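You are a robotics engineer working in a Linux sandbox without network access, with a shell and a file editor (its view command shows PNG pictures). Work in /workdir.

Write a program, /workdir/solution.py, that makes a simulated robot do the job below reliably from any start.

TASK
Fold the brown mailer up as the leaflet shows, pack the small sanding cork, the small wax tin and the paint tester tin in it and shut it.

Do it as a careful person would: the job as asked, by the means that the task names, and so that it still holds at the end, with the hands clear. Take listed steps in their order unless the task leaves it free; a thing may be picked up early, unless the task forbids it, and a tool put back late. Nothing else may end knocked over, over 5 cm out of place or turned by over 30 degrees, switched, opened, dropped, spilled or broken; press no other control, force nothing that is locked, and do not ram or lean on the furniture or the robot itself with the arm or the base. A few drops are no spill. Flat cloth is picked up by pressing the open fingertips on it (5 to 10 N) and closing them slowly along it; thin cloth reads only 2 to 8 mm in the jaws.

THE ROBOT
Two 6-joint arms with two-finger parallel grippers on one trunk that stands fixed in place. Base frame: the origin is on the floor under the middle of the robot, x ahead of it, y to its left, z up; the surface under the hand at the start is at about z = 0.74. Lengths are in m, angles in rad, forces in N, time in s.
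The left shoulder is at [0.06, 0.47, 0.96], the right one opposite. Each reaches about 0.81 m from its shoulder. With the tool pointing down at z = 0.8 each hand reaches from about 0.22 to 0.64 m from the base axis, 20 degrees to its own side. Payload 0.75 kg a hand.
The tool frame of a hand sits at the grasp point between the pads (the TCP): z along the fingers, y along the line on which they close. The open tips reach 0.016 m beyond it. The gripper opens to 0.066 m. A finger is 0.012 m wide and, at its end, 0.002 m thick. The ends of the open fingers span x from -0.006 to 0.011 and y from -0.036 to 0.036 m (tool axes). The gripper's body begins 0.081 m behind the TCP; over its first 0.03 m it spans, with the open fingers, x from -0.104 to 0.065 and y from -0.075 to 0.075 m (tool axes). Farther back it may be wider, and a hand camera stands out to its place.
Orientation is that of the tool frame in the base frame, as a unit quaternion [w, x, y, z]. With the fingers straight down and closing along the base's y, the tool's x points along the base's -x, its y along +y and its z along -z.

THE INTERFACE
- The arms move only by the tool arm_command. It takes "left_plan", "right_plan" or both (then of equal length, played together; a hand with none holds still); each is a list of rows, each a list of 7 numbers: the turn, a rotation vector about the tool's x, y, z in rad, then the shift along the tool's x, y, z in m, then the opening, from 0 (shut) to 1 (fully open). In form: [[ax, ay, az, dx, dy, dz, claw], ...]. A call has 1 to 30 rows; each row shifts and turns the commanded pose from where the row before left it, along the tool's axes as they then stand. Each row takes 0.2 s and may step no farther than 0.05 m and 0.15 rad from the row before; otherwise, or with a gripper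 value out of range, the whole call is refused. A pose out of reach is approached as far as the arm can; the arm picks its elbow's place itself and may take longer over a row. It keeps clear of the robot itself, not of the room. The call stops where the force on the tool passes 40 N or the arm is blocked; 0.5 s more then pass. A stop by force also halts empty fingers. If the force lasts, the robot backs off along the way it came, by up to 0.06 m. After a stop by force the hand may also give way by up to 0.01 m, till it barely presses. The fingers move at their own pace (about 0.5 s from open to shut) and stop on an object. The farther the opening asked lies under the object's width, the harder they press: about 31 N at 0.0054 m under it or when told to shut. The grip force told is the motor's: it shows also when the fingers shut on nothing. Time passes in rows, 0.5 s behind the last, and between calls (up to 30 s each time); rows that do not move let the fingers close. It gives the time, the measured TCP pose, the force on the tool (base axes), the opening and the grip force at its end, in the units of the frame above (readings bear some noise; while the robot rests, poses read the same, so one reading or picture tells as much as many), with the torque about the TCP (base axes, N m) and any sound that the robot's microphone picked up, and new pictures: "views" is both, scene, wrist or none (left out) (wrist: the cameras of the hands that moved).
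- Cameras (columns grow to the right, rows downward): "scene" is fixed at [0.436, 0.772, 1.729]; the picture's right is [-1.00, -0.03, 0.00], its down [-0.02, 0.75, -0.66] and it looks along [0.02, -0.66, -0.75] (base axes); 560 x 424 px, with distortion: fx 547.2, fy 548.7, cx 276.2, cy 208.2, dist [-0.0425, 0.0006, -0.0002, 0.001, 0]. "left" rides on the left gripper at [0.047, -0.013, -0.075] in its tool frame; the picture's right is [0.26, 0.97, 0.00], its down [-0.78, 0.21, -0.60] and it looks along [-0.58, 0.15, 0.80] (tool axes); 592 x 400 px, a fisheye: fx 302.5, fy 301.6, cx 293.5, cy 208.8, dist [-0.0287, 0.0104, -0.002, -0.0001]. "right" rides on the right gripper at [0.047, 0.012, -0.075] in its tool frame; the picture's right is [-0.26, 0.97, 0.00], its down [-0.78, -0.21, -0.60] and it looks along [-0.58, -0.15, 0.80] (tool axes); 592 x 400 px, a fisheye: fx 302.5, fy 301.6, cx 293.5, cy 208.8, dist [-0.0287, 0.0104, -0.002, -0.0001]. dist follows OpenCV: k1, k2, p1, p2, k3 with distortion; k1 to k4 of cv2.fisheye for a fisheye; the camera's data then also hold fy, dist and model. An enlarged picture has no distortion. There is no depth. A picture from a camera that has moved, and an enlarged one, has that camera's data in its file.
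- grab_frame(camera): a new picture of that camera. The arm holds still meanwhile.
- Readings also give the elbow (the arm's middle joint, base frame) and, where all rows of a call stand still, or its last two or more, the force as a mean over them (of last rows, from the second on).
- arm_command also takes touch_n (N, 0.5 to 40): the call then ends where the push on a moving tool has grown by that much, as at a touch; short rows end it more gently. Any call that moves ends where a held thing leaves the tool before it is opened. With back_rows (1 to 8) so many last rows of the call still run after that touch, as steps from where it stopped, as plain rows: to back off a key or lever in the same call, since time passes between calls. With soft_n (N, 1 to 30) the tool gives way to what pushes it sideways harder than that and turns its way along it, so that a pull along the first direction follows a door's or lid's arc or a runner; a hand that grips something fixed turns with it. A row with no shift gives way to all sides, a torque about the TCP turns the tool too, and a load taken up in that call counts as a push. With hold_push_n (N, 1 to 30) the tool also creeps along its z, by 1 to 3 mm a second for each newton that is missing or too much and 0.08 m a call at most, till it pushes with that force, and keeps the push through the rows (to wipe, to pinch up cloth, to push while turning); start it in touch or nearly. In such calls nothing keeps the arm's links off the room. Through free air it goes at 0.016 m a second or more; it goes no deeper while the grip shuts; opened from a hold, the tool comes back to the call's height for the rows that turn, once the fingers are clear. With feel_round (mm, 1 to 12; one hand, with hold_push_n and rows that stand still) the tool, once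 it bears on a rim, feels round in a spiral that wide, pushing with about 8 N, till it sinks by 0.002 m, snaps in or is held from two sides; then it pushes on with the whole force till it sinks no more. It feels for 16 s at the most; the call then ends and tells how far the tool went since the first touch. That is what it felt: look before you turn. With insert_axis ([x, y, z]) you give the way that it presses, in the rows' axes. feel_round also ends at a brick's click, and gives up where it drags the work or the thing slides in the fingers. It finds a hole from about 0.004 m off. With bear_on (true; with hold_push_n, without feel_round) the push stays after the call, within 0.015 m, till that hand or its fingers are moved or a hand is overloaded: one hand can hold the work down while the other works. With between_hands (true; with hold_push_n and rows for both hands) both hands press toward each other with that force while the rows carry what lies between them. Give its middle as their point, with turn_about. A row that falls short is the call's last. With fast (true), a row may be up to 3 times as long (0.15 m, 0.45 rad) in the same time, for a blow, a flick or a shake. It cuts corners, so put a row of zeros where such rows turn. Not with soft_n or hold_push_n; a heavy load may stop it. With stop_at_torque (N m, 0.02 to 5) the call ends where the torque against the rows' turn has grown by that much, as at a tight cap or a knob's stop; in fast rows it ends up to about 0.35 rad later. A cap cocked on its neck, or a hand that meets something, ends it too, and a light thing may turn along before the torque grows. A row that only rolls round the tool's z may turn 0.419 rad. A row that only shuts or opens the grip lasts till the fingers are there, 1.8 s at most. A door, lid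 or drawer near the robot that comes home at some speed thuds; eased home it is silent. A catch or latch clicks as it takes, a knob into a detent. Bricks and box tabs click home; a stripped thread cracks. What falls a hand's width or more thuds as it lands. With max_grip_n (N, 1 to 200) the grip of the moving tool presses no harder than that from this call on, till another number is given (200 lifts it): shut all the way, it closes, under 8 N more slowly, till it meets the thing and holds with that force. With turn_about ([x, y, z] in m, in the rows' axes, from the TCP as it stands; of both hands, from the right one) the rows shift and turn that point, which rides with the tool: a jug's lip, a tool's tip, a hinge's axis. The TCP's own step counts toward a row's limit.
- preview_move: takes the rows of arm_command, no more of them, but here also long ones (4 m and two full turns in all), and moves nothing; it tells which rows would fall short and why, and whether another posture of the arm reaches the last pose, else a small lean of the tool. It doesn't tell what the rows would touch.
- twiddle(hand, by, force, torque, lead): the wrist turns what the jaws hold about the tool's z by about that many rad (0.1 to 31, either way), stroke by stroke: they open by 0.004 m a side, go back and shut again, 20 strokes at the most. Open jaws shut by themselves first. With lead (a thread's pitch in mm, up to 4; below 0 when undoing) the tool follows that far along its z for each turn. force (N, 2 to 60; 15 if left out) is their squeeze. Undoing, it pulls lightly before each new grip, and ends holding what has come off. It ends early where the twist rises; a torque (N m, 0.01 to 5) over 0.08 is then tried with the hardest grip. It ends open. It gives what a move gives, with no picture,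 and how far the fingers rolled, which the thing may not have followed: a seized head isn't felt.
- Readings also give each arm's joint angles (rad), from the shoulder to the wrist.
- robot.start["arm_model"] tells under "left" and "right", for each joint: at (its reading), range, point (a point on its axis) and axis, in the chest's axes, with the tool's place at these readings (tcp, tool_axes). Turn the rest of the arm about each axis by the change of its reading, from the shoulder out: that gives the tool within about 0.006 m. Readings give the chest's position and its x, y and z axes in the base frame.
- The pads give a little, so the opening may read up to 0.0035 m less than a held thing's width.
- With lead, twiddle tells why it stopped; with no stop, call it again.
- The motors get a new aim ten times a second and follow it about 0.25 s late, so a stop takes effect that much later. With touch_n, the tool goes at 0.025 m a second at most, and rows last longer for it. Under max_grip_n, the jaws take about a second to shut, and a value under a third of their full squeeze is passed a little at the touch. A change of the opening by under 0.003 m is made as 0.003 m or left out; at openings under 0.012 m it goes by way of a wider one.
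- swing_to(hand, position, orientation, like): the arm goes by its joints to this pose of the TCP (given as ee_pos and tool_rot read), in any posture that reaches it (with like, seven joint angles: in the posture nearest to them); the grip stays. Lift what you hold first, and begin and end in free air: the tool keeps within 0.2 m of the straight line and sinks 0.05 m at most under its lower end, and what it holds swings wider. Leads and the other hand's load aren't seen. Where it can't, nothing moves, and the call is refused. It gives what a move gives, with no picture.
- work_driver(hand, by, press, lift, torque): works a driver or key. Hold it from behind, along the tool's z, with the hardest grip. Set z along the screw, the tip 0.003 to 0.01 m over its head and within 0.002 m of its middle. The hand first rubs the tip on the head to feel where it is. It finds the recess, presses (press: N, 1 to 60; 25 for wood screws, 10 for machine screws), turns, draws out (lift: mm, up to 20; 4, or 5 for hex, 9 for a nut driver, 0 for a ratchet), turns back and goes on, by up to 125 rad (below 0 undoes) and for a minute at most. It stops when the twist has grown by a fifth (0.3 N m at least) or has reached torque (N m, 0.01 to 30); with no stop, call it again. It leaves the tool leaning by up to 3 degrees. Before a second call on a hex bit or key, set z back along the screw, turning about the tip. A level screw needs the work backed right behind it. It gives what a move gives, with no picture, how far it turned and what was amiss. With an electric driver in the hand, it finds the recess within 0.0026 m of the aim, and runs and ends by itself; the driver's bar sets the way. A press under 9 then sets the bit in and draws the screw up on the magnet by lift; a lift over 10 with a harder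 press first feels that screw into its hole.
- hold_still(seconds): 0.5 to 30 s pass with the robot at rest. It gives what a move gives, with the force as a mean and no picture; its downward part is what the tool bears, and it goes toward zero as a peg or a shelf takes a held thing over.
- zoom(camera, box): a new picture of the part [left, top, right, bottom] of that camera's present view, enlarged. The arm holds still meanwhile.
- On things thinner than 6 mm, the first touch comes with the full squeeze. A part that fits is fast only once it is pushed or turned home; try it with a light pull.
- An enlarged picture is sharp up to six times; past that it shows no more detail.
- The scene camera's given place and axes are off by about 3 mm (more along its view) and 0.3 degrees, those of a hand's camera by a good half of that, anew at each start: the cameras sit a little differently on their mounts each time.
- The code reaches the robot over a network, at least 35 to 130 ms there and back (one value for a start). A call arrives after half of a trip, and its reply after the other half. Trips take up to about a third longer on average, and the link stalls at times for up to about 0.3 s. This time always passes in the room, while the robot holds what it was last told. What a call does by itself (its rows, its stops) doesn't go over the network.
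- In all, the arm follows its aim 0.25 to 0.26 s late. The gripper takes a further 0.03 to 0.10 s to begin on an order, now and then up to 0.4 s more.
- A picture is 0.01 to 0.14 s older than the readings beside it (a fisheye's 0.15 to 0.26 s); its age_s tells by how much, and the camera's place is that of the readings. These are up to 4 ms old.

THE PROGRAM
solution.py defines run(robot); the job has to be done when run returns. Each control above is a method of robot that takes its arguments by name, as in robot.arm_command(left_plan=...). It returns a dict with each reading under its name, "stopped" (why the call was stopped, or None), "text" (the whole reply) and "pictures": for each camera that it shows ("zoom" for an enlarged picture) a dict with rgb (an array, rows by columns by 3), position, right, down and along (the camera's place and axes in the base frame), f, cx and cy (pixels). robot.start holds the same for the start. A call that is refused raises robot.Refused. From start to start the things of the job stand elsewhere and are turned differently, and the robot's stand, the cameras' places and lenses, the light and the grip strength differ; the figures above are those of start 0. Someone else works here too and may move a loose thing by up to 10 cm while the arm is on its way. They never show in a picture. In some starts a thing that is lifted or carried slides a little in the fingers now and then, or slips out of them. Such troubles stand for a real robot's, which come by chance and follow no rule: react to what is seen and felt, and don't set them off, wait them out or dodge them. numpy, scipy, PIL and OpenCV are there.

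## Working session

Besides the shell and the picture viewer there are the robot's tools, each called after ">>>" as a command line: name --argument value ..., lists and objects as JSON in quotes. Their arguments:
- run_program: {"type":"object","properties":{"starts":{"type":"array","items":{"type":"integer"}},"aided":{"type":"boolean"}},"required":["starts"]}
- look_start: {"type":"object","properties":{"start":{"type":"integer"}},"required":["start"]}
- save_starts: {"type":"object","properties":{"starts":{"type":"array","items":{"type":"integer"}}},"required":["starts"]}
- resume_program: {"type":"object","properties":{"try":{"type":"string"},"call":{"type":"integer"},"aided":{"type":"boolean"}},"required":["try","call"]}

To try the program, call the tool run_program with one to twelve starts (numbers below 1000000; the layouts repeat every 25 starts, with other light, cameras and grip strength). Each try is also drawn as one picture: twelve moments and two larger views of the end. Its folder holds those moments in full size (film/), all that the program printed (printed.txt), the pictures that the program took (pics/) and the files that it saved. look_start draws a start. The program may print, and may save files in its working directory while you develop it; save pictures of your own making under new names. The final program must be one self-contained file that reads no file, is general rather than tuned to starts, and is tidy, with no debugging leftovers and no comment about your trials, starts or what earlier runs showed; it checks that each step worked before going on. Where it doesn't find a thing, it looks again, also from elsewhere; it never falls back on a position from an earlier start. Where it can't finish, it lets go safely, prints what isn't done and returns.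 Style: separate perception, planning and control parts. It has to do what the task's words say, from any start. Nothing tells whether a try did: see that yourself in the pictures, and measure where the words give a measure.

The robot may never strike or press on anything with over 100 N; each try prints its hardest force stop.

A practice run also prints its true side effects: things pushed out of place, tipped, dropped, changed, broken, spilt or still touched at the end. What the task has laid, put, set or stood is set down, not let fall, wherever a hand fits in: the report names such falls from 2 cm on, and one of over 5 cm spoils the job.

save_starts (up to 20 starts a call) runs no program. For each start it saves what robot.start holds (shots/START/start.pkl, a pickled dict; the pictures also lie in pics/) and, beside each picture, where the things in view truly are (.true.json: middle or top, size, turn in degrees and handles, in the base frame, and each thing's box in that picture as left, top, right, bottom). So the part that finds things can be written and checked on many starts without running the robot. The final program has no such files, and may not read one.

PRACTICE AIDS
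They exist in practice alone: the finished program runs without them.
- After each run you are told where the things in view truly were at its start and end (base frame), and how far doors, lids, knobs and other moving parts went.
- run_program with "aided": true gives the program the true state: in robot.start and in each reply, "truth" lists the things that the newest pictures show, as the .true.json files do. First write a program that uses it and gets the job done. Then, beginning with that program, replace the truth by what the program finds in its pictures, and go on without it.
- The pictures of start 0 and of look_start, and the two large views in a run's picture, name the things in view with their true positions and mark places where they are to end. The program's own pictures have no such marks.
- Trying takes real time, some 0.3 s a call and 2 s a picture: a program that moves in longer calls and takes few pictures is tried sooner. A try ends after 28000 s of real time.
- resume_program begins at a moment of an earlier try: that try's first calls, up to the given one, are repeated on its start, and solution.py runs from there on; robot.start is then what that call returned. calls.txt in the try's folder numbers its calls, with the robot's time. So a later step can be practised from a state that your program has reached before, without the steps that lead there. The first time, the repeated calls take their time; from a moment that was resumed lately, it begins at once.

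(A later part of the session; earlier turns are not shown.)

```bash
cd /workdir && cat src/f_job.py
```

```text
# ======================================================================================
# The job
# ======================================================================================


class Unfinished(Exception):
    """The job has to be given up."""


class Hands:
    """The hands at the table: how they move about the work, hold it, look at it and carry things."""

    def __init__(self, robot):
        self.rig = Rig(robot)
        self.calibrator = Calibrator(self.rig.calibration)
        self.mailer = None
        self.places = {}
        self.holds = {}  # for a hand that holds the mailer, the name of its hold

    def achieve(self, what, done, act, tries=4):
        """Repeats an action until its aim is seen to be reached."""
        for _ in range(tries):
            if done():
                return
            try:
                act()
            except Trouble as trouble:
                print(f"While trying to {what}: {trouble}.")
                self.let_go()
                self.look(self.mailer.free_folds())
        if not done():
            raise Unfinished(what)

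    # ---- moving; steps are given for the left hand in the mailer's frame

    def in_base(self, side, step):
        return step.mirrored(side).placed(self.mailer.frame)

    def now(self, side):
        arm = self.rig.arms[side]
        return Step(inverse(self.mailer.frame) @ arm.pose, arm.opening).mirrored(side)

    def thing_blocks(self, but=None):
        return [thing_block(thing, place) for thing, place in self.places.items() if thing != but]

    def blocks(self):
        return (mailer_blocks(self.mailer) if self.mailer else []) + self.thing_blocks()

    def do(self, side, steps, speed=12.0, free=False):
        self.rig.move(side, [self.in_base(side, step) for step in steps], speed, free)

    def travel(self, side, step):
        self.release(side)
        self.rig.travel(side, self.in_base(side, step), self.blocks())

    def stand_aside(self, side):
        self.rig.travel(side, ASIDE.mirrored(side), self.blocks())

    def approach(self, side, step, distance=70.0):
        self.travel(side, backed_off(step, distance).moved(distance / 3 * EZ))
        self.do(side, [backed_off(step, distance / 2), step], 25, free=True)

    def withdraw(self, side, distance=70.0, opening=None):
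        step = self.now(side)
        if opening is not None:
            step = step.opened(opening)
            self.do(side, [step])
        self.do(side, [backed_off(step, distance / 2), backed_off(step, distance).moved(distance / 3 * EZ)], 25, free=True)

    def press(self, side, step):
        """Sets the fingertips down and leaves them pushing. Returns how much higher than planned they rest."""
        self.approach(side, step.moved(10 * EZ))
        self.do(side, [step.moved(EZ), step.pushing(6 * unit(step.push))], 5)
        higher = self.now(side).lowest[2] - step.lowest[2]
        self.do(side, [step.moved(higher * EZ).pushing(step.push)])
        return higher

    # ---- holding

    def hold_down(self, side, hold):
        if self.holds.get(side) != hold.__name__:
            self.release(*SIDES)
            self.press(side, hold())
            self.holds[side] = hold.__name__
            self.look()

    def hold_panel(self, side, name, grip, force, frame=None):
        """Grips a standing panel, takes the mailer to `frame` by it, and bears down on it."""
        if self.holds.get(side) != name:
            self.release(*SIDES)
            first, last = grip(self.mailer.folds_from(side))
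            self.approach(side, first.opened(26))
            self.do(side, [first])
            self.holds[side] = name
            if frame is not None:
                self.mailer = self.mailer.at(frame)
            self.do(side, [last, last.pushing(-force * EZ)], 15)

    def release(self, *sides):
        holding = [side for side in sides if side in self.holds]
        for side in holding:
            self.lift_off(side)
        if holding:
            self.look()

    def lift_off(self, side):
        self.holds.pop(side, None)
        self.do(side, [self.now(side)])
        step = self.now(side).opened(max(self.rig.arms[side].opening, 26))
        self.do(side, [step, step.moved(6 * EZ)], 6)
        self.withdraw(side)

    def let_go(self):
        """Opens both hands and draws them back from wherever they are."""
        self.holds = {}
        for side, arm in self.rig.arms.items():
            if self.mailer and self.now(side).lowest[2] < 190:
                try:
                    self.withdraw(side, 60, min(arm.width + 16, FULL_OPENING))
                except Trouble as trouble:
                    print(f"While letting go: {trouble}.")

    # ---- looking

    def views_from(self, lookout):
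        """What the scene camera shows, and the cameras of the free hands from a lookout."""
        free = [side for side in SIDES if side not in self.holds]
        for side in free:
            self.rig.travel(side, lookout.mirrored(side), self.blocks())
        self.rig.wait(0.5)
        region = (apply(self.mailer.frame, [20, 0, 50]), 270) if self.mailer else (BENCH[:3, 3], 1000)
        return [self.rig.hand_view(side) for side in free] + [self.rig.scene_view(*region)]

    def view_from(self, side, step):
        self.rig.travel(side, step, self.blocks())
        self.rig.wait(0.5)
        return self.rig.hand_view(side)

    def find_blank(self):
        for lookout in LOOKOUTS:
            frame = find_blank(self.views_from(lookout))
            if frame is not None:
                self.mailer = Mailer(frame)
                return
        raise Unfinished("find the mailer")

    def calibrate(self, extra_height):
        """Learns from views of the flat blank where the joints and the cameras truly are."""
        views = self.views_from(LOOKOUTS[0])
        for side in SIDES:
            self.stand_aside(-side)
            views += [self.view_from(side, step) for step in calibration_views(side, self.mailer.frame, extra_height)]
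        self.rig.calibrate(self.calibrator.refined(views, self.mailer.frame))
        self.look()

    def look(self, hoped=()):
        """Measures the mailer anew. If the folds that were worked on do not stand as hoped, it looks from elsewhere, too."""
        hoped, views = dict(hoped), []
        self.mailer = expected = self.mailer.folded(hoped)
        for lookout in LOOKOUTS:
            new_views = self.views_from(lookout)
            seen = fit_mailer(views + new_views, expected, list(hoped))
            self.mailer = seen or self.mailer
            if seen and (views or seen.differs(hoped) < 14):
                return
            views = new_views if seen else []
        if self.mailer is expected:
            raise Unfinished("make out the mailer")

    def seek(self, things, side):
        """Finds things anew: first from where the hand on `side` stands, then from all over the table."""
        stations = [(side, self.rig.arms[side].goal)] + search_views(self.places.get(things[0], BENCH)[:3, 3], self.blocks())
        missing, hints = list(things), []
        while missing:
            if not stations:
                raise Unfinished("find the " + " and the ".join(thing.name for thing in missing))
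            side, step = stations.pop(0)
            self.stand_aside(-side)
            view = self.view_from(side, step)
            for thing in tuple(missing):
                place, sure = find_thing(thing, view)
                if sure:
                    self.places[thing] = place
                    missing.remove(thing)
                elif place is not None and sum(is_near(place, hint, 30, 360) for hint in hints) < 2 and len(hints) < 12:
                    hints.append(place)
                    stations = close_view(place[:3, 3], self.blocks()) + stations

    # ---- carrying

    def carry(self, thing, side, plan):
        """Takes a thing along the steps (base frame) that `plan` makes for its place. Returns the last, with the jaws eased."""
        rig, arm = self.rig, self.rig.arms[side]

        def hover():
            steps = plan(self.places[thing])
            if steps is None:
                raise Trouble(f"there is no way to carry the {thing.name} from where it lies")
            rig.travel(side, hovering(steps[0]), self.blocks())
            return steps

        for _ in range(3):
            aimed_at = self.places[thing]
            hover()
            self.seek([thing], side)
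            if is_near(self.places[thing], aimed_at, 15, 360):
                break
        grip, *way, end = hover()
        rig.move(side, [grip.opened(FULL_OPENING)], 20, free=True)
        rig.move(side, [grip, grip])
        if abs(arm.width - thing.width) > 7:
            raise Trouble(f"the jaws missed the {thing.name}")
        try:
            rig.move(side, way + [end.moved(12 * EZ)], 22, carrying=True)
        except Trouble:
            if arm.width > thing.width / 2:
                rig.move(side, [arm.goal.resting_at(way[-1].lowest[2]), grip.resting_at(way[-1].lowest[2]), grip], carrying=True)
            raise
        rig.move(side, [end], 6)
        rig.move(side, [end.opened(thing.width + 8)])
        return arm.goal


class Job(Hands):
    def run(self):
        for stage in (self.survey, self.make_room, self.fold_walls, self.fold_ears, self.fold_sides, self.pack_things, self.shut):
            stage()
        print("The mailer is folded, packed and shut.")

    def survey(self):
        self.find_blank()
        self.calibrate(50)
        self.seek(THINGS, LEFT)

    def make_room(self):
        for thing in sorted(THINGS, key=lambda thing: -self.places[thing][1, 3]):
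            self.achieve(f"set the {thing.name} aside", lambda: not in_the_way(self.places[thing]), lambda: self.set_aside(thing), 6)
        self.bring_to(NEAR_BENCH)
        self.calibrate(0)

    def fold_walls(self):
        for end in (BACK, FRONT):
            self.fold(WALL_AT[end], 72, lambda: self.stand_wall_up(end))
            self.bring_to(BENCH)

    def fold_ears(self):
        for side in (RIGHT, LEFT):
            self.bring_to(BENCH)
            self.fold_flaps(side, [(EAR_AT[end], side) for end in (BACK, FRONT)], flap_hold, 80)

    def fold_sides(self):
        for side in (LEFT, RIGHT):
            self.achieve(f"lock the {NAME[side]} side", lambda: side in self.mailer.locked, lambda: self.lock_side(side), 5)

    def pack_things(self):
        for thing in THINGS:
            self.achieve(f"pack the {thing.name}", lambda: in_the_box(self.places[thing], self.mailer), lambda: self.pack(thing), 6)

    def shut(self):
        self.fold("lid", 84, self.shut_lid)

    def fold(self, name, least, act, tries=4):
        self.achieve(f"fold the {label(name)}", lambda: self.mailer.folds[name] >= least, act, tries)

    # ---- making room

    def set_aside(self, thing):
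        """Parks a thing beside the work; one that lies too far off for that is first brought nearer."""
        blocks = self.thing_blocks(but=thing)
        for side, spots in ((LEFT, PARKING), (LEFT, HANDOVER), (RIGHT, HANDOVER)):
            spots = [spot for spot in spots if not any(is_near(spot, frame, 95, 360) for frame, _ in blocks)]
            if transfer(thing, self.places[thing], side, spots, blocks):
                self.stand_aside(-side)
                spots = bare_spots(self.view_from(side, looking_down(side, np.mean(spots, axis=0)[:3, 3])), spots)
                if transfer(thing, self.places[thing], side, spots, blocks):
                    break
        end = self.carry(thing, side, lambda place: transfer(thing, place, side, spots, blocks))
        self.rig.move(side, [backed_off(end, 30), hovering(end)], 20, free=True)
        self.places[thing] = on_table(*apply(end.pose, TIP)[:2], 0)
        self.seek([thing], side)

    def bring_to(self, target):
        move = self.drag if self.mailer.folds["front"] < 45 else self.shift
        self.achieve("bring the mailer into place", lambda: is_near(self.mailer.frame, target), lambda: move(target), 8)

    def drag(self, target):
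        self.release(*SIDES)
        paths, frame = drag(self.mailer, target)
        self.stand_aside(RIGHT if LEFT in paths else LEFT)
        for side, path in paths.items():
            higher = self.press(side, path[0].placed(inverse(self.mailer.frame)).mirrored(side))
            path[:] = [step.moved(higher * EZ).pushing(step.push) for step in path]
        self.rig.follow(paths, 10)
        self.mailer = self.mailer.at(frame)
        self.holds = dict.fromkeys(paths, "drag")
        self.release(*SIDES)

    def shift(self, target):
        self.release(*SIDES)
        self.hold_panel(LEFT if self.mailer.frame[1, 3] > -30 else RIGHT, "front wall", front_hold, 0, target)
        self.release(*SIDES)

    # ---- folding

    def nip(self, side, u, edge_v, radius, top):
        """Lifts a flap off the table by its cut edge, far enough for the crease to keep some of it."""
        level = self.press(side, at_edge(np.array([u, edge_v + 5, 0])).pushing(-EZ))
        start = np.array([u, edge_v + 1, level])
        butting = at_edge(start)
        self.do(side, [butting.pushing(push) for push in ([0, -2.5, -1], [0, -3, -8], [0, -NIP_FORCE, -6])], 1.5)
        start += (self.now(side).pose - butting.pose)[:3, 3] * [0, 1, 1]
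        self.do(side, nip_arc(start, radius, top), 14)
        self.do(side, [self.now(side).moved([0, 15, 10])])
        self.withdraw(side)

    def nip_ear(self, end):
        self.hold_down(LEFT, floor_hold)
        self.nip(RIGHT, end * 78, EAR_END_V, 49, 36)
        self.look({(EAR_AT[end], RIGHT): 11})

    def raise_wall(self, end):
        ear, top = (EAR_AT[end], RIGHT), 80 if end == BACK else 58
        self.fold(ear, 6, lambda: self.nip_ear(end), 6)
        self.hold_down(LEFT, floor_hold)
        start, *wedge = under_ear(end)
        self.approach(RIGHT, start)
        self.do(RIGHT, wedge, 8)
        self.do(RIGHT, wall_raised(end, np.linspace(0, top, 5)))
        self.do(RIGHT, wall_raised(end, [0.7 * top, kept(top)]))
        self.withdraw(RIGHT, opening=32)
        self.look({WALL_AT[end]: kept(top), ear: 24})

    def stand_wall_up(self, end):
        """Bends a wall far over by one of its ears, so that it springs back to about upright."""
        wall, ear = WALL_AT[end], (EAR_AT[end], RIGHT)
        self.fold(wall, 17, lambda: self.raise_wall(end))
        self.release(*SIDES)
        grip = wall_gripped(end, self.mailer.folds[wall], self.mailer.folds[ear])
        self.approach(RIGHT, grip.opened(36))
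        self.do(RIGHT, [grip])
        over, back = wall_overbent(end, self.mailer)
        self.rig.move(RIGHT, over)
        self.rig.wait(10)
        self.rig.move(RIGHT, back)
        self.mailer = self.mailer.at(BENCH)
        self.withdraw(RIGHT, 80, 36)
        self.look({wall: 81, ear: 0})

    def turn_flap(self, side, name, hold, top, seconds):
        self.hold_down(-side, hold)
        folds, flap = self.mailer.folds_from(side), as_left(name, side)
        steps, rest = flap_turned(folds, flap, folds[flap], top), kept(top, seconds)
        self.approach(side, steps[0].opened(24))
        self.do(side, steps[:1])
        self.do(side, steps)
        self.rig.wait(seconds)
        self.do(side, flap_turned(folds, flap, rest, top)[::-2])
        self.withdraw(side, 60, 24)
        self.look({name: rest})

    def crimp_flap(self, side, name, hold):
        self.fold(name, 55, lambda: self.turn_flap(side, name, hold, 122, 6))
        self.hold_down(-side, hold)
        start, *sweep = crimp(self.mailer.folds_from(side), as_left(name, side))
        self.approach(side, start, 40)
        self.do(side, sweep[:5])
        self.do(side, sweep[5:])
        self.rig.wait(0.8)
        self.do(side, [step.pushing([0, 0, 0]) for step in sweep[-2::-1]] + [start])
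        self.withdraw(side, 45)
        self.look({name: 90})

    def fold_flaps(self, side, names, hold, least):
        for name in names:
            self.fold(name, 55, lambda: self.turn_flap(side, name, hold, 122, 6))
        for name in names:
            self.fold(name, least, lambda: self.crimp_flap(side, name, hold))

    def hold_for_side(self, side):
        if self.holds.get(-side) != "front wall":
            self.hold_panel(-side, "front wall", front_hold, 16, SIDE_BENCH[side])
            self.look({"front": 90})

    def nip_side(self, side):
        self.hold_for_side(side)
        self.nip(side, -10, INNER_END_V, 58, 46)
        self.look({("top", side): 6, ("inner", side): 6})

    def raise_side(self, side):
        self.achieve(f"lift the {NAME[side]} side", lambda: side_lift(self.mailer, side) > 6, lambda: self.nip_side(side), 6)
        self.hold_for_side(side)
        start, *steps = side_raised()
        self.approach(side, start)
        self.do(side, steps[:3], 8)
        self.do(side, steps[3:])
        self.rig.wait(4)
        self.do(side, steps[9:4:-1])
        self.withdraw(side)
        self.look({("outer", side): 46, ("top", side): 25, ("inner", side): 10})

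    def roll_side(self, side):
        """Rolls a side over the ears and rubs its tabs into their slots."""
        self.fold(("outer", side), 28, lambda: self.raise_side(side))
        if self.mailer.locked:
            self.hold_for_side(side)
        else:
            self.hold_panel(-side, "back ear", back_ear_hold, 7)
            self.look({"back": 87})
        strokes, hold, clicks = side_rolled(self.mailer.folds_from(side)), self.now(-side), self.rig.clicks
        self.travel(side, strokes[0][0].moved([0, 30, 8]))
        for stroke in strokes:
            self.do(side, stroke)
        # The side cannot sink while the back wall leans either way, so that is eased to and fro.
        for stroke, back in zip([side_gathered()] + [side_rubbed()] * 8, (85, 85, 85, 82, 88, 80, 86, 78, 90)):
            if not self.mailer.locked:
                self.do(-side, [hold.placed(PANELS["back"].turned(back - self.mailer.folds["back"]))])
            self.do(side, stroke, 2)
            self.do(side, side_eased())
            if self.rig.clicks > clicks:
                break
        self.do(side, side_released(), 15, free=True)
        self.withdraw(side)
        self.lift_off(-side)

    def lock_side(self, side):
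        """A side counts as locked if it stays rolled, and its tabs were heard or have been pressed down firmly."""
        clicks, forces = self.rig.clicks, [14, 18, 22]
        rolled = {(name, side): ROLLED[name] for name in SIDE_PANELS}
        if not self.mailer.is_rolled(side):
            self.roll_side(side)
            self.look(rolled)
        while forces and self.rig.clicks == clicks and self.mailer.is_rolled(side):
            self.press(side, rim_hold(forces.pop(0)))
            self.lift_off(side)
            self.look(rolled)
        if self.mailer.is_rolled(side):
            self.mailer = Mailer(self.mailer.frame, self.mailer.folds, (*self.mailer.locked, side))

    # ---- packing and shutting

    def pack(self, thing):
        self.release(*SIDES)
        self.bring_to(PACKING_BENCH)
        self.stand_aside(RIGHT)
        frame, blocks = self.mailer.frame, self.thing_blocks(but=thing) + mailer_blocks(self.mailer)
        if not grasps(thing, self.places[thing], LEFT, [(BERTHS[thing].tilt, 0)], blocks):
            self.set_aside(thing)
        end = self.carry(thing, LEFT, lambda place: stowing(thing, place, frame, blocks))
        step = pushed_out(end.placed(inverse(frame)), BERTHS[thing])
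        self.do(LEFT, [step], 4)
        self.do(LEFT, [backed_off(step, 40), backed_off(step, 85)], 15, free=True)
        self.places[thing] = shifted(frame, CARD * EZ)
        self.seek([thing], LEFT)
        self.look()

    def shut_lid(self):
        self.bring_to(PACKING_BENCH)
        for side in (RIGHT, LEFT):
            self.fold_flaps(side, [("wing", side)], rim_hold, 84)
        self.fold("tuck", 42, lambda: self.turn_flap(LEFT, "tuck", rim_hold, 95, 10))
        self.hold_down(RIGHT, rim_hold)
        start, *steps = lid_tucked(self.mailer.folds["lid"], self.mailer.folds["tuck"])
        self.travel(LEFT, start.moved([20, 25, 22]))
        self.do(LEFT, [start.moved([10, 0, 8])], free=True)
        self.do(LEFT, [start] + steps, 6)
        self.do(LEFT, [lid_pressed(angle) for angle in (80, 85, 90)] + [lid_pressed(90).pushing(-8 * EZ)] * 2, 4)
        self.rig.wait(10)
        self.do(LEFT, [lid_pressed(angle) for angle in (85, 75, 60)], 5)
        self.withdraw(LEFT)
        self.lift_off(RIGHT)
        self.rig.wait(5)
        self.look({"lid": 90, "tuck": 90})


def run(robot):
    job = Job(robot)
    try:
        job.run()
    except (Unfinished, Trouble, robot.Refused) as reason:
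        job.let_go()
        print(f"The job is not done: I could not {reason}." if isinstance(reason, Unfinished) else f"The job is not done: {reason}.")
```

```bash
cd /workdir && cat src/d_plan.py
```

```text
# ======================================================================================
# Planning. Strokes are lists of steps for the left hand in the mailer's frame; the right hand
# mirrors them. `end` is BACK or FRONT.
# ======================================================================================

WIDE = 62.0
SKIN = CARD / 2 + 1.0  # from the middle of the card to the middle of a fingertip that touches it
NEAR_BENCH = on_table(305, 0, 0)  # where both hands can work on the mailer while its lid lies flat
BENCH = on_table(428, 0, 0)  # and once the lid is up
SIDE_BENCH = {side: on_table(425, -33 * side, 0) for side in SIDES}
PACKING_BENCH = on_table(420, 42, 0)  # where the left hand reaches down into the box
NIP_FORCE = 7.0
TABLE_EDGE = 285.0  # from here on there is table under a fingertip


def hand(point, tilt, roll, opening=0.0, jaw=0):
    """The step that puts a fingertip (`jaw` +1 or -1), or the middle between both, at `point`.

    The hand leans outward by `tilt`. At `roll` 0 the jaw +1 lies toward the lid and the hand's camera
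    outward; at 90 that jaw lies outward and the camera toward the front.
    """
    upright = np.array([[0, 1.0, 0], [1, 0, 0], [0, 0, -1]])
    R = turn(EX, -tilt) @ turn(EZ, roll) @ upright
    return Step(pose(R, point - R @ (TIP + jaw * (opening / 2 + 1) * EY)), opening)


def pinch(folds, name, point, toward, face=1, opening=0.0, jaw=0):
    """Jaws round a panel, the fingertips at its `point` and pointing `toward` a heading, both as it lay flat.

    With `face` 1 the jaw +1 is on the panel's outside. With a `jaw` given, that one touches the panel.
    """
    z, y = np.array([cosd(toward), sind(toward), 0]), -face * EZ
    R = np.stack([np.cross(y, z), y, z], 1)
    touching = TIP + jaw * max(opening - CARD, 0) / 2 * EY
    return Step(Mailer(None, folds).placement(name) @ pose(R, [*point, CARD / 2] - R @ touching), opening)


def backed_off(step, distance):
    return step.moved(-distance * step.pose[:3, 2])


# ---- looking


def aimed(tips, target, roll):
    """Open jaws at `tips`, with the hand's camera looking past them at `target` (base frame)."""
    ray = unit(np.subtract(target, tips))
    R = turn(EZ, heading(ray) + 90) @ hand(np.zeros(3), np.degrees(np.arccos(-ray[2])), roll).pose[:3, :3] @ turn(EY, 26)
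    return Step(pose(R, tips - R @ TIP), FULL_OPENING)


LOOKOUTS = [step.placed(BENCH) for step in (hand(np.array([-35, 205, 175]), 19, 0, FULL_OPENING),
                                            aimed(np.array([-110, 135, 190]), (0, 15, 55), 0),
                                            hand(np.array([25, 240, 240]), 19, -10, FULL_OPENING))]
ASIDE = hand(np.array([-70, 340, 200]), 19, 0, FULL_OPENING).placed(BENCH)


def calibration_views(side, frame, extra_height):
    """Looks at the blank from postures that differ in every joint."""
    target = apply(frame, [50, 0, 0]) * [1, side, 1]
    origin = np.array([0, max(target[1] * 0.7, -70), TABLE_Z + extra_height])
    views = (((430, 230, 100), 0), ((440, 120, 130), -85), ((370, 30, 150), -40), ((290, 60, 140), 30), ((330, 190, 110), 85))
    steps = [aimed(origin + tips, target, roll).mirrored(side) for tips, roll in views]
    return [step for step in steps if reaches(side, [step, step])]


def looking_down(side, point, height=170.0):
    way = (shoulder(side) - point) * [1, 1, 0]
    tips = point + height * (unit(way) * np.interp(np.linalg.norm(way), [300, 700], [0.18, 1.15]) + EZ)
    return aimed(tips * [1, side, 1], point * [1, side, 1], 0).mirrored(side)


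def close_view(point, blocks):
    """A list with the side and the step from which a hand best sees a point on the table; it may be empty."""
    sides = sorted(SIDES, key=lambda side: -side * (point[1] + 100))
    views = [(side, looking_down(side, point, height)) for height in (125, 170, 230) for side in sides]
    return [(side, step) for side, step in views if reaches(side, [step, step]) and hand_gap(step, blocks + FIXED_BLOCKS) > 15][:1]


def search_views(near, blocks):
    """Sides and steps from which the hands see all of the table in reach; the nearest first."""
    aims = [(side, np.array([x, y, TABLE_Z])) for side, x, y in (
        (LEFT, 440, 100), (LEFT, 480, 240), (LEFT, 320, 200), (LEFT, 560, -120), (LEFT, 360, 400), (LEFT, 440, 440),
        (RIGHT, 280, -120), (RIGHT, 600, 40), (RIGHT, 480, -80), (RIGHT, 420, -280))]
    aims.sort(key=lambda aim: np.linalg.norm(aim[1] - near) - 100 * aim[0])
    return [(side, step) for side, point in aims if hand_gap(step := looking_down(side, point), blocks) > 15]


# ---- holding and moving the mailer


def floor_hold():
    return hand([-16, 56, 0], 53, 0, 36).resting_at(CARD).pushing(-20 * EZ)


def flap_hold():
    return hand([0, 140, 0], 45, 0, 60).resting_at(CARD).pushing(-14 * EZ)


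def rim_hold(force=15.0):
    """Both fingertips on top of a finished side wall, clear of the way of the lid's wing."""
    step = hand([-10, 0, 0], 58, 0, 50).resting_at(WALL + CARD)
    return step.moved((HALF_WIDTH - 2.8 - step.lowest[1]) * EY).pushing([0, -force / 5, -force])


def front_hold(folds):
    """A grip on the front wall: as it is taken, and with the wall set upright."""
    leaning, upright = (pinch({"front": wall}, "front", (-88, 35), -32, -1) for wall in (folds["front"], 89.5))
    return upright.placed_like(leaning), upright


def back_ear_hold(folds):
    """A grip on a back ear that keeps the back wall from leaning out under the lid's weight."""
    ear = "back ear", LEFT
    return [flap_held(folds | {"back": wall}, ear, folds[ear]) for wall in (folds["back"], 86)]


def is_near(frame, target, way=15.0, angle=5.0):
    change = inverse(target) @ frame
    return np.hypot(*change[:2, 3]) < way and abs(heading(change[:3, 0])) < angle


def dragging(side, name, frames):
    """Steps (base frame) in which a hand presses on the middle of a flat panel and takes it along; or None."""
    middle = np.array([*(PANELS[name].polygon.min(0) + PANELS[name].polygon.max(0)) / 2, CARD])
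    points, halfway = np.array([apply(frame, middle) for frame in frames]), frames[len(frames) // 2]
    if points[:, 0].min() < TABLE_EDGE:
        return None
    pushes = 3 * unit(np.diff(points, axis=0, prepend=points[:1])) - 6 * EZ
    to_shoulder = heading(apply(inverse(halfway), shoulder(side)) - middle) - 90 * side
    for tilt, swing in ((28, 15), (45, 45), (8, 20), (45, 15), (45, -15)):
        step = hand(np.zeros(3), tilt, 0, 20).mirrored(side).placed(pose(turn(EZ, to_shoulder - side * swing), middle))
        steps = [step.resting_at(CARD).placed(frame).pushing(push) for frame, push in zip(frames, pushes)]
        whole = [backed_off(steps[0], 80)] + steps + [backed_off(steps[-1], 80)]
        if reaches(side, whole) and min(hand_gap(s, [STAND]) for s in whole) > 8:
            return steps
    return None


def drag(mailer, target):
    """For each hand that takes part, steps (base frame) that drag the mailer toward `target`; and where it gets to.

    It takes two hands, far apart, to turn it; while much of the turn is left, they keep it farther from the robot.
    """
    level = [name for name, T in zip(PANELS, mailer.placements())
             if T[2, 2] > cosd(6) and np.ptp(PANELS[name].polygon, axis=0).prod() > 5000]
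    start, change = place_of(mailer.frame), place_of(target) - place_of(mailer.frame)
    change[2] = wrap(change[2])

    def course(way, turning):
        whole = change + np.interp((1 - turning) * abs(change[2]), [10, 60], [0, 65]) * EX
        return [on_table(*start + s * whole * [way, way, turning]) for s in np.linspace(0, 1, 7)]

    for frames in (course(*shares) for shares in ((1, 1), (1, 0.6), (0.7, 0.7), (0.7, 0.35), (0.4, 0.3))):
        ways = [[way for name in level if (way := dragging(side, name, frames))] for side in SIDES]
        options = [(abs(apart - 260) - min(gap, 60), {LEFT: left, RIGHT: right}) for left, right in product(*ways)
                   if (apart := np.linalg.norm(left[0].lowest - right[0].lowest)) > 200
                   and (gap := min(map(arms_gap, left, right))) > 25]
        if options:
            return min(options, key=lambda option: option[0])[1], frames[-1]
    frames = course(1, 0)
    for side, name in product(SIDES, level):
        if way := dragging(side, name, frames):
            return {side: way}, frames[-1]
    raise Trouble("the mailer lies out of reach")


def reaches(side, steps):
    """Whether an arm can go through these steps (base frame) without a twirl of its wrist."""
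    joints = [solve_arm(side, blend(a.pose, b.pose, s), 0.03) for a, b in zip(steps, steps[1:]) for s in (0, 0.33, 0.67, 1)]
    return all(q is not None and q[4] > 0.2 for q in joints) and np.abs(np.diff(joints, axis=0)).max() < 1.5


# ---- lifting flaps off the table


def at_edge(point, tilt=5.0):
    return hand(point, tilt, 90, WIDE, 1)


def nip_arc(start, radius, top):
    """A fingertip that presses against a flap's cut edge carries it up by friction."""
    return [at_edge(start + radius * np.array([0, cosd(a) - 1, sind(a)]), 5 - a / 4)
            .pushing([0, -NIP_FORCE * cosd(a), -NIP_FORCE * sind(a)]) for a in np.linspace(0, top, 5)[1:]]


# ---- front and back wall


def ear_held_low(end, wall, ear=50.0, opening=0.0):
    name = EAR_AT[end], LEFT
    return pinch({WALL_AT[end]: wall, name: ear}, name, (end * 92, 94), -118 if end == BACK else -70, 1, opening, 1)


def under_ear(end):
    """The outer jaw slides under a raised ear as a wedge, and the jaws shut on it."""
    slide = [hand([end * u, v, z], 58, 90, WIDE, 1) for u, v, z in ((82, 146, 12), (82, 141, 3), (84, 124, 3), (90, 102, 5))]
    return slide + [ear_held_low(end, 0, 45, WIDE)] + [ear_held_low(end, 0, 50, w) for w in (50, 40, 30, 20, 10, 0, 0)]


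def wall_raised(end, angles):
    return [ear_held_low(end, a, np.interp(a, [0, 60, 80], [50, 40, 30] if end == BACK else [50, 48, 48])) for a in angles]


def wall_led(end, wall, ear=None):
    """A grip on an ear by which its wall can be bent right over: the ear is turned so that the hand stays aloft."""
    name = EAR_AT[end], LEFT
    if ear is None:
        ear = np.interp(wall, [60, 80, 105, 135], [25, 12, -15, -20])
    toward = -128 if end == BACK else np.interp(wall, [30, 70], [-56, -52])
    return pinch({WALL_AT[end]: wall, name: ear}, name, (end * 90, 106), toward, -end)


def wall_gripped(end, wall, ear):
    return wall_led(end, wall, max(ear, 50 - wall)).placed_like(wall_led(end, wall, ear))


def wall_overbent(end, mailer):
    """Steps (base frame) in which the right hand bends a wall over, and steps that bring it back and onto the bench."""
    halfway = on_table(380, 0, 12) if end == BACK else shifted(BENCH, 12 * EX)

    def led(frame, *angles):
        return wall_led(end, *angles).mirrored(RIGHT).placed(frame)

    over = [led(blend(mailer.frame, halfway, np.interp(angle, [60, 120], [0, 1])), angle)
            for angle in np.linspace(mailer.folds[WALL_AT[end]], 146, 11)[1:]]
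    back = [led(halfway, *angles) for angles in ((130,), (118,), (105,), (94, -10), (84, -4))]
    return over, back + [led(BENCH, 84, 2 * end)]


# ---- ears, wings and tuck flap


class Flap(NamedTuple):
    """How a free flap is gripped to turn it, and how the jaws come at it to crimp its crease."""

    grip: tuple
    toward: tuple  # at the start, the middle and the end of the turn
    face: int
    crimp_toward: float = 0.0
    crimp_radius: float = 0.0
    crimp_force: float = 0.0


FLAPS = {
    ("back ear", LEFT): Flap((85, 111), (-135, -144, -136), 1, -120, 24, 1.5),
    ("front ear", LEFT): Flap((-88, 108), (-16,) * 3, -1, -53, 24, 1.5),
    ("wing", LEFT): Flap((167, 106), (-150,) * 3, 1, -120, 34, 2.5),
    "tuck": Flap((246, 57), (-105,) * 3, -1),
}


def flap_held(folds, name, angle):
    flap = FLAPS[name]
    return pinch(folds | {name: angle}, name, flap.grip, np.interp(angle, [0, 55, 120], flap.toward), flap.face)


def propped(folds, share=1.0):
    """The folds with the front and back wall set nearly upright, or a share of the way there."""
    return folds | {wall: folds[wall] + share * max(84 - folds[wall], 0) for wall in WALL_AT.values()}


def flap_turned(folds, name, low, top):
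    return [flap_held(propped(folds, s), name, low + s * (top - low)) for s in np.linspace(0, 1, 7)]


def crimp(folds, name):
    """One jaw sweeps a flap round from behind; then both press it down on the panel that bears it."""
    panel, flap = PANELS[name], FLAPS[name]
    foot, radius = panel.hinge + flap.grip[0] * EX, flap.crimp_radius

    def sweep(angle):
        height = radius * sind(angle) - SKIN * cosd(angle)
        opening = height + np.interp(angle, [102, 125], [10, 2.3])
        point = foot + (radius * cosd(angle) + SKIN * sind(angle)) * panel.outward
        step = pinch({}, "floor", point[:2], flap.crimp_toward, flap.face, opening).moved((height - opening / 2 - 1) * EZ)
        push = -flap.crimp_force * np.clip((angle - folds[name]) / 50, 0, 1) * panel.outward
        upright, leaning = (step.pushing(push).placed(Mailer(None, propped(folds, share)).placement(panel.parent))
                            for share in (1, np.interp(angle, [102, 140], [0, 1])))
        return upright.placed_like(leaning).pushing(upright.push)

    return [sweep(angle) for angle in (*np.linspace(min(folds[name] - 30, 60), 102, 5), 122, 140, 157, 172)]


# ---- side walls


def on_inner(outer, top, inner):
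    """Where (v, z) a fingertip touches the outside of the inner wall."""
    mailer = Mailer(None, {("outer", LEFT): outer, ("top", LEFT): top, ("inner", LEFT): inner})
    return apply(mailer.placement(("inner", LEFT)), [0, INNER_V + 20, -1])[1:]


def side_lift(mailer, side):
    """How high the free edge of a side stands."""
    return apply(mailer.placement(("inner", side)), [0, side * INNER_END_V, 0])[2]


def side_raised():
    """The outer jaw slides under the inner wall, raises the side and lays the inner wall level."""

    def outer_jaw(place, lean):
        point = np.array([-15.0, *place])
        return hand(point, 58 - lean / 3, 90, WIDE, 1).placed(turn_about(point, EY, -lean))

    slide = [outer_jaw(place, 0) for place in ((222, 12), (217, 3), (195, 3), (172, 4))]
    return slide + [outer_jaw(on_inner(*folds), folds[0] / 9) for folds in (
        (10, 12, 12), (30, 10, 10), (50, 10, 10), (70, 12, 12), (90, 16, 14), (91, 32, 18), (91, 48, 22), (91, 62, 26))]


def astride(place, tilt, opening, jaw):
    """The jaws on either side of a side wall, with the inner (+1) or outer (-1) fingertip at `place` (v, z)."""
    point = np.array([-18.0, *place])
    return hand(point, tilt, -90, opening, jaw).placed(turn_about(point, EY, -7))


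def side_pinched(height, opening):
    return astride((HALF_WIDTH + SKIN, height), 0, opening, -1)


def side_rolled(folds):
    """Strokes in which the jaws stand a side up, tip its inner wall into the box and go down wide on either side of it.

    A side that is curled already is stood up by the outer jaw, any other by the inner one.
    """
    if folds["top", LEFT] + folds["inner", LEFT] > 72:
        tipping = [astride((v, 41), 24, WIDE, -1) for v in (155, 130, 112)]
        closing = [astride((103, 43), 21, 52, -1), astride((95, 45), 16, 40, -1)]
    else:
        tipping = [astride(on_inner(*angles), 12, WIDE, 1)
                   for angles in ((40, 15, 5), (65, 25, 10), (88, 40, 20), (88, 62, 28), (86, 72, 40))]
        closing = [astride(on_inner(88, 72, 40), 12, opening, 1) for opening in (50, 40)]
    sinking = [astride((HALF_WIDTH + SKIN + 1, z), tilt, opening, -1)
               for z, tilt, opening in ((48, 10, 29), (42, 6, 26), (34, 2, 26), (24, 0, 30), (18, 0, 33), (10, 0, 35))]
    return tipping, closing, sinking[:2], sinking[2:]


def side_gathered():
    return [side_pinched(10, opening) for opening in (29, 23, 17, 9.6)]


def side_rubbed():
    """The jaws close lightly and rub the inner wall down, so that its tabs sink into their slots."""
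    return [side_pinched(15, 9.6)] * 4 + [side_pinched(2, 9.6)]


def side_eased():
    return [side_pinched(height, 14) for height in (10, 15, 15)]


def side_released():
    return [side_pinched(15, 10).opened(22), astride((85, 76), 14, 0, 1).opened(22)]


# ---- lid


def lid_led(lid, tuck, reach=30.0):
    """One fingertip on the outside of the lid and one on that of the tuck flap, `reach` from their crease."""
    mailer = Mailer(None, {"back": 90, "lid": lid, "tuck": tuck})
    on_lid = apply(mailer.placement("lid"), [TUCK_U - 20, 0, -0.5])
    on_tuck = apply(mailer.placement("tuck"), [TUCK_U + reach, 0, -0.5])
    lean = np.interp(lid, [0, 60], [62, 9])
    y = unit(on_lid - on_tuck)
    z = cosd(lean) * np.cross(EY, y) - sind(lean) * EY
    R = np.stack([np.cross(y, z), y, z], 1)
    return Step(pose(R, (on_lid + on_tuck) / 2 - R @ (TIP + 5 * EX)), np.linalg.norm(on_lid - on_tuck))


def lid_pressed(lid, opening=0.0):
    point = apply(Mailer(None, {"back": 90, "lid": lid}).placement("lid"), [TUCK_U - 18, 0, -1])
    return hand(point, 11, 0, opening, 1)


def lid_tucked(lid, tuck):
    """Brings the lid down while it curls the tuck flap in, until that is behind the front wall."""
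    stages = [(20, 58), (32, 78), (42, 98), (50, 114), (62, 116), (68, 112, 26), (73, 108, 22)]
    return ([lid_led(lid, tuck - 10, 25)] + [lid_led(max(a, lid), max(b, tuck), *reach) for a, b, *reach in stages]
            + [lid_led(74, 60, 20), lid_pressed(76, 20)])


# ---- things


class Berth(NamedTuple):
    """Where a thing is set down in the box, how the hand leans meanwhile, and how far it is then pushed outward."""

    u: float
    v: float
    yaw: float
    tilt: float
    outward: float


BERTHS = {CORK: Berth(2, -28, 0, 16, 24), WAX: Berth(-17, 24, 0, 5, 26), PAINT: Berth(23, 9, -20, 27, 0)}
PARKING_YAW = 60.0
PARKING = [on_table(x, y, PARKING_YAW) for x in range(330, 451, 20) for y in range(400, 526, 25)]
HANDOVER = [on_table(x, y, 40) for x in range(320, 421, 25) for y in range(20, 146, 25)]
LOW_CARRY, HIGH_CARRY = 38.0, 80.0
REACHING_LEANS = [(0, 0), (-15, 0), (-30, 0), (-42, 0), (-47, 1), (-47, -1)]


def at_thing(yaw, tilt, askew=0):
    """Jaws round a thing, in its frame. The hand leans back from the heading `yaw` by `tilt`, and to one side if `askew`."""
    R = turn(EZ, yaw + 14 * askew) @ turn(EX, -13 * askew) @ turn(EY, -tilt) @ turn(EX, 180)
    return Step(pose(R, -R @ TIP), 0.0).resting_at(6 + 3 * abs(askew))


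def thing_block(thing, place):
    return block(place, (-thing.length / 2, -thing.width / 2, 0), (thing.length / 2, thing.width / 2, thing.height))


def in_the_way(place):
    """Whether a thing lies where the blank or the hands will pass while the mailer is folded."""
    return place[1, 3] < 370


def in_the_box(place, mailer):
    return np.all(np.abs(apply(inverse(mailer.frame), place[:3, 3])) < [HALF_DEPTH, HALF_WIDTH, WALL / 2])


def grasps(thing, place, side, leans, blocks):
    """The ways for a hand to take a thing, best first, as steps in the thing's frame."""
    options = []
    for tilt, askew in leans:
        for yaw in range(0, 360, 15 if thing.is_round else 180):
            grasp = at_thing(yaw, tilt, askew)
            step = grasp.placed(place).opened(FULL_OPENING)
            if reaches(side, [hovering(step), step, step.moved(LOW_CARRY * EZ)]):
                twist = abs(wrap(heading(step.pose[:3, 0]) - PARKING_YAW))
                options.append((abs(tilt) / 15 + 3 * abs(askew) + twist / 500 + max(10 - hand_gap(step, blocks + [STAND]), 0), grasp))
    return [grasp for _, grasp in sorted(options, key=lambda option: option[0])]


def hovering(step):
    return backed_off(step, 65).opened(FULL_OPENING)


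def transfer(thing, place, side, spots, blocks):
    """Steps (base frame) that take a thing from its place to the first of the `spots` that will do; or None."""
    for grasp in grasps(thing, place, side, REACHING_LEANS, blocks):
        start = grasp.placed(place)
        for spot in spots:
            ends = [grasp.placed(spot @ pose(turn(EZ, yaw))) for yaw in range(0, 360, 45 if thing.is_round else 180)]
            for end in sorted(ends, key=lambda step: -step.pose[:3, 1] @ start.pose[:3, 1]):
                steps = [start, start.moved(LOW_CARRY * EZ), end.moved(LOW_CARRY * EZ), end]
                if hand_gap(end.opened(FULL_OPENING), blocks + [STAND]) > 5 and reaches(side, steps):
                    return steps
    return None


def stowing(thing, place, frame, blocks):
    """Steps (base frame) in which the left hand takes a thing from its place to its berth in the box; or None."""
    berth = BERTHS[thing]
    end = at_thing(berth.yaw, berth.tilt).moved([berth.u, berth.v, CARD])
    beside = end.moved([-15 - berth.u, 155 - berth.v, 0])
    lift, way = HIGH_CARRY, [end.moved([-20 * sind(berth.tilt), 0, HIGH_CARRY]), end]
    if apply(inverse(frame), place[:3, 3])[1] > 155:
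        lift, way = LOW_CARRY, [beside.moved(LOW_CARRY * EZ), beside.moved(HIGH_CARRY * EZ)] + way
    for grasp in grasps(thing, place, LEFT, [(berth.tilt, 0)], blocks):
        steps = [grasp.placed(place), grasp.placed(place).moved(lift * EZ)] + [step.placed(frame) for step in way]
        if reaches(LEFT, steps):
            return steps
    return None


def pushed_out(step, berth):
    """The inner finger pushes a thing toward the side wall, while the hand leans away from that wall."""
    sign = np.sign(berth.v)
    inner_tip = apply(step.pose, TIP) - sign * step.opening / 2 * EY
    return step.placed(turn_about(inner_tip, EX, sign * berth.outward * 0.75)).moved(sign * berth.outward * EY)
```

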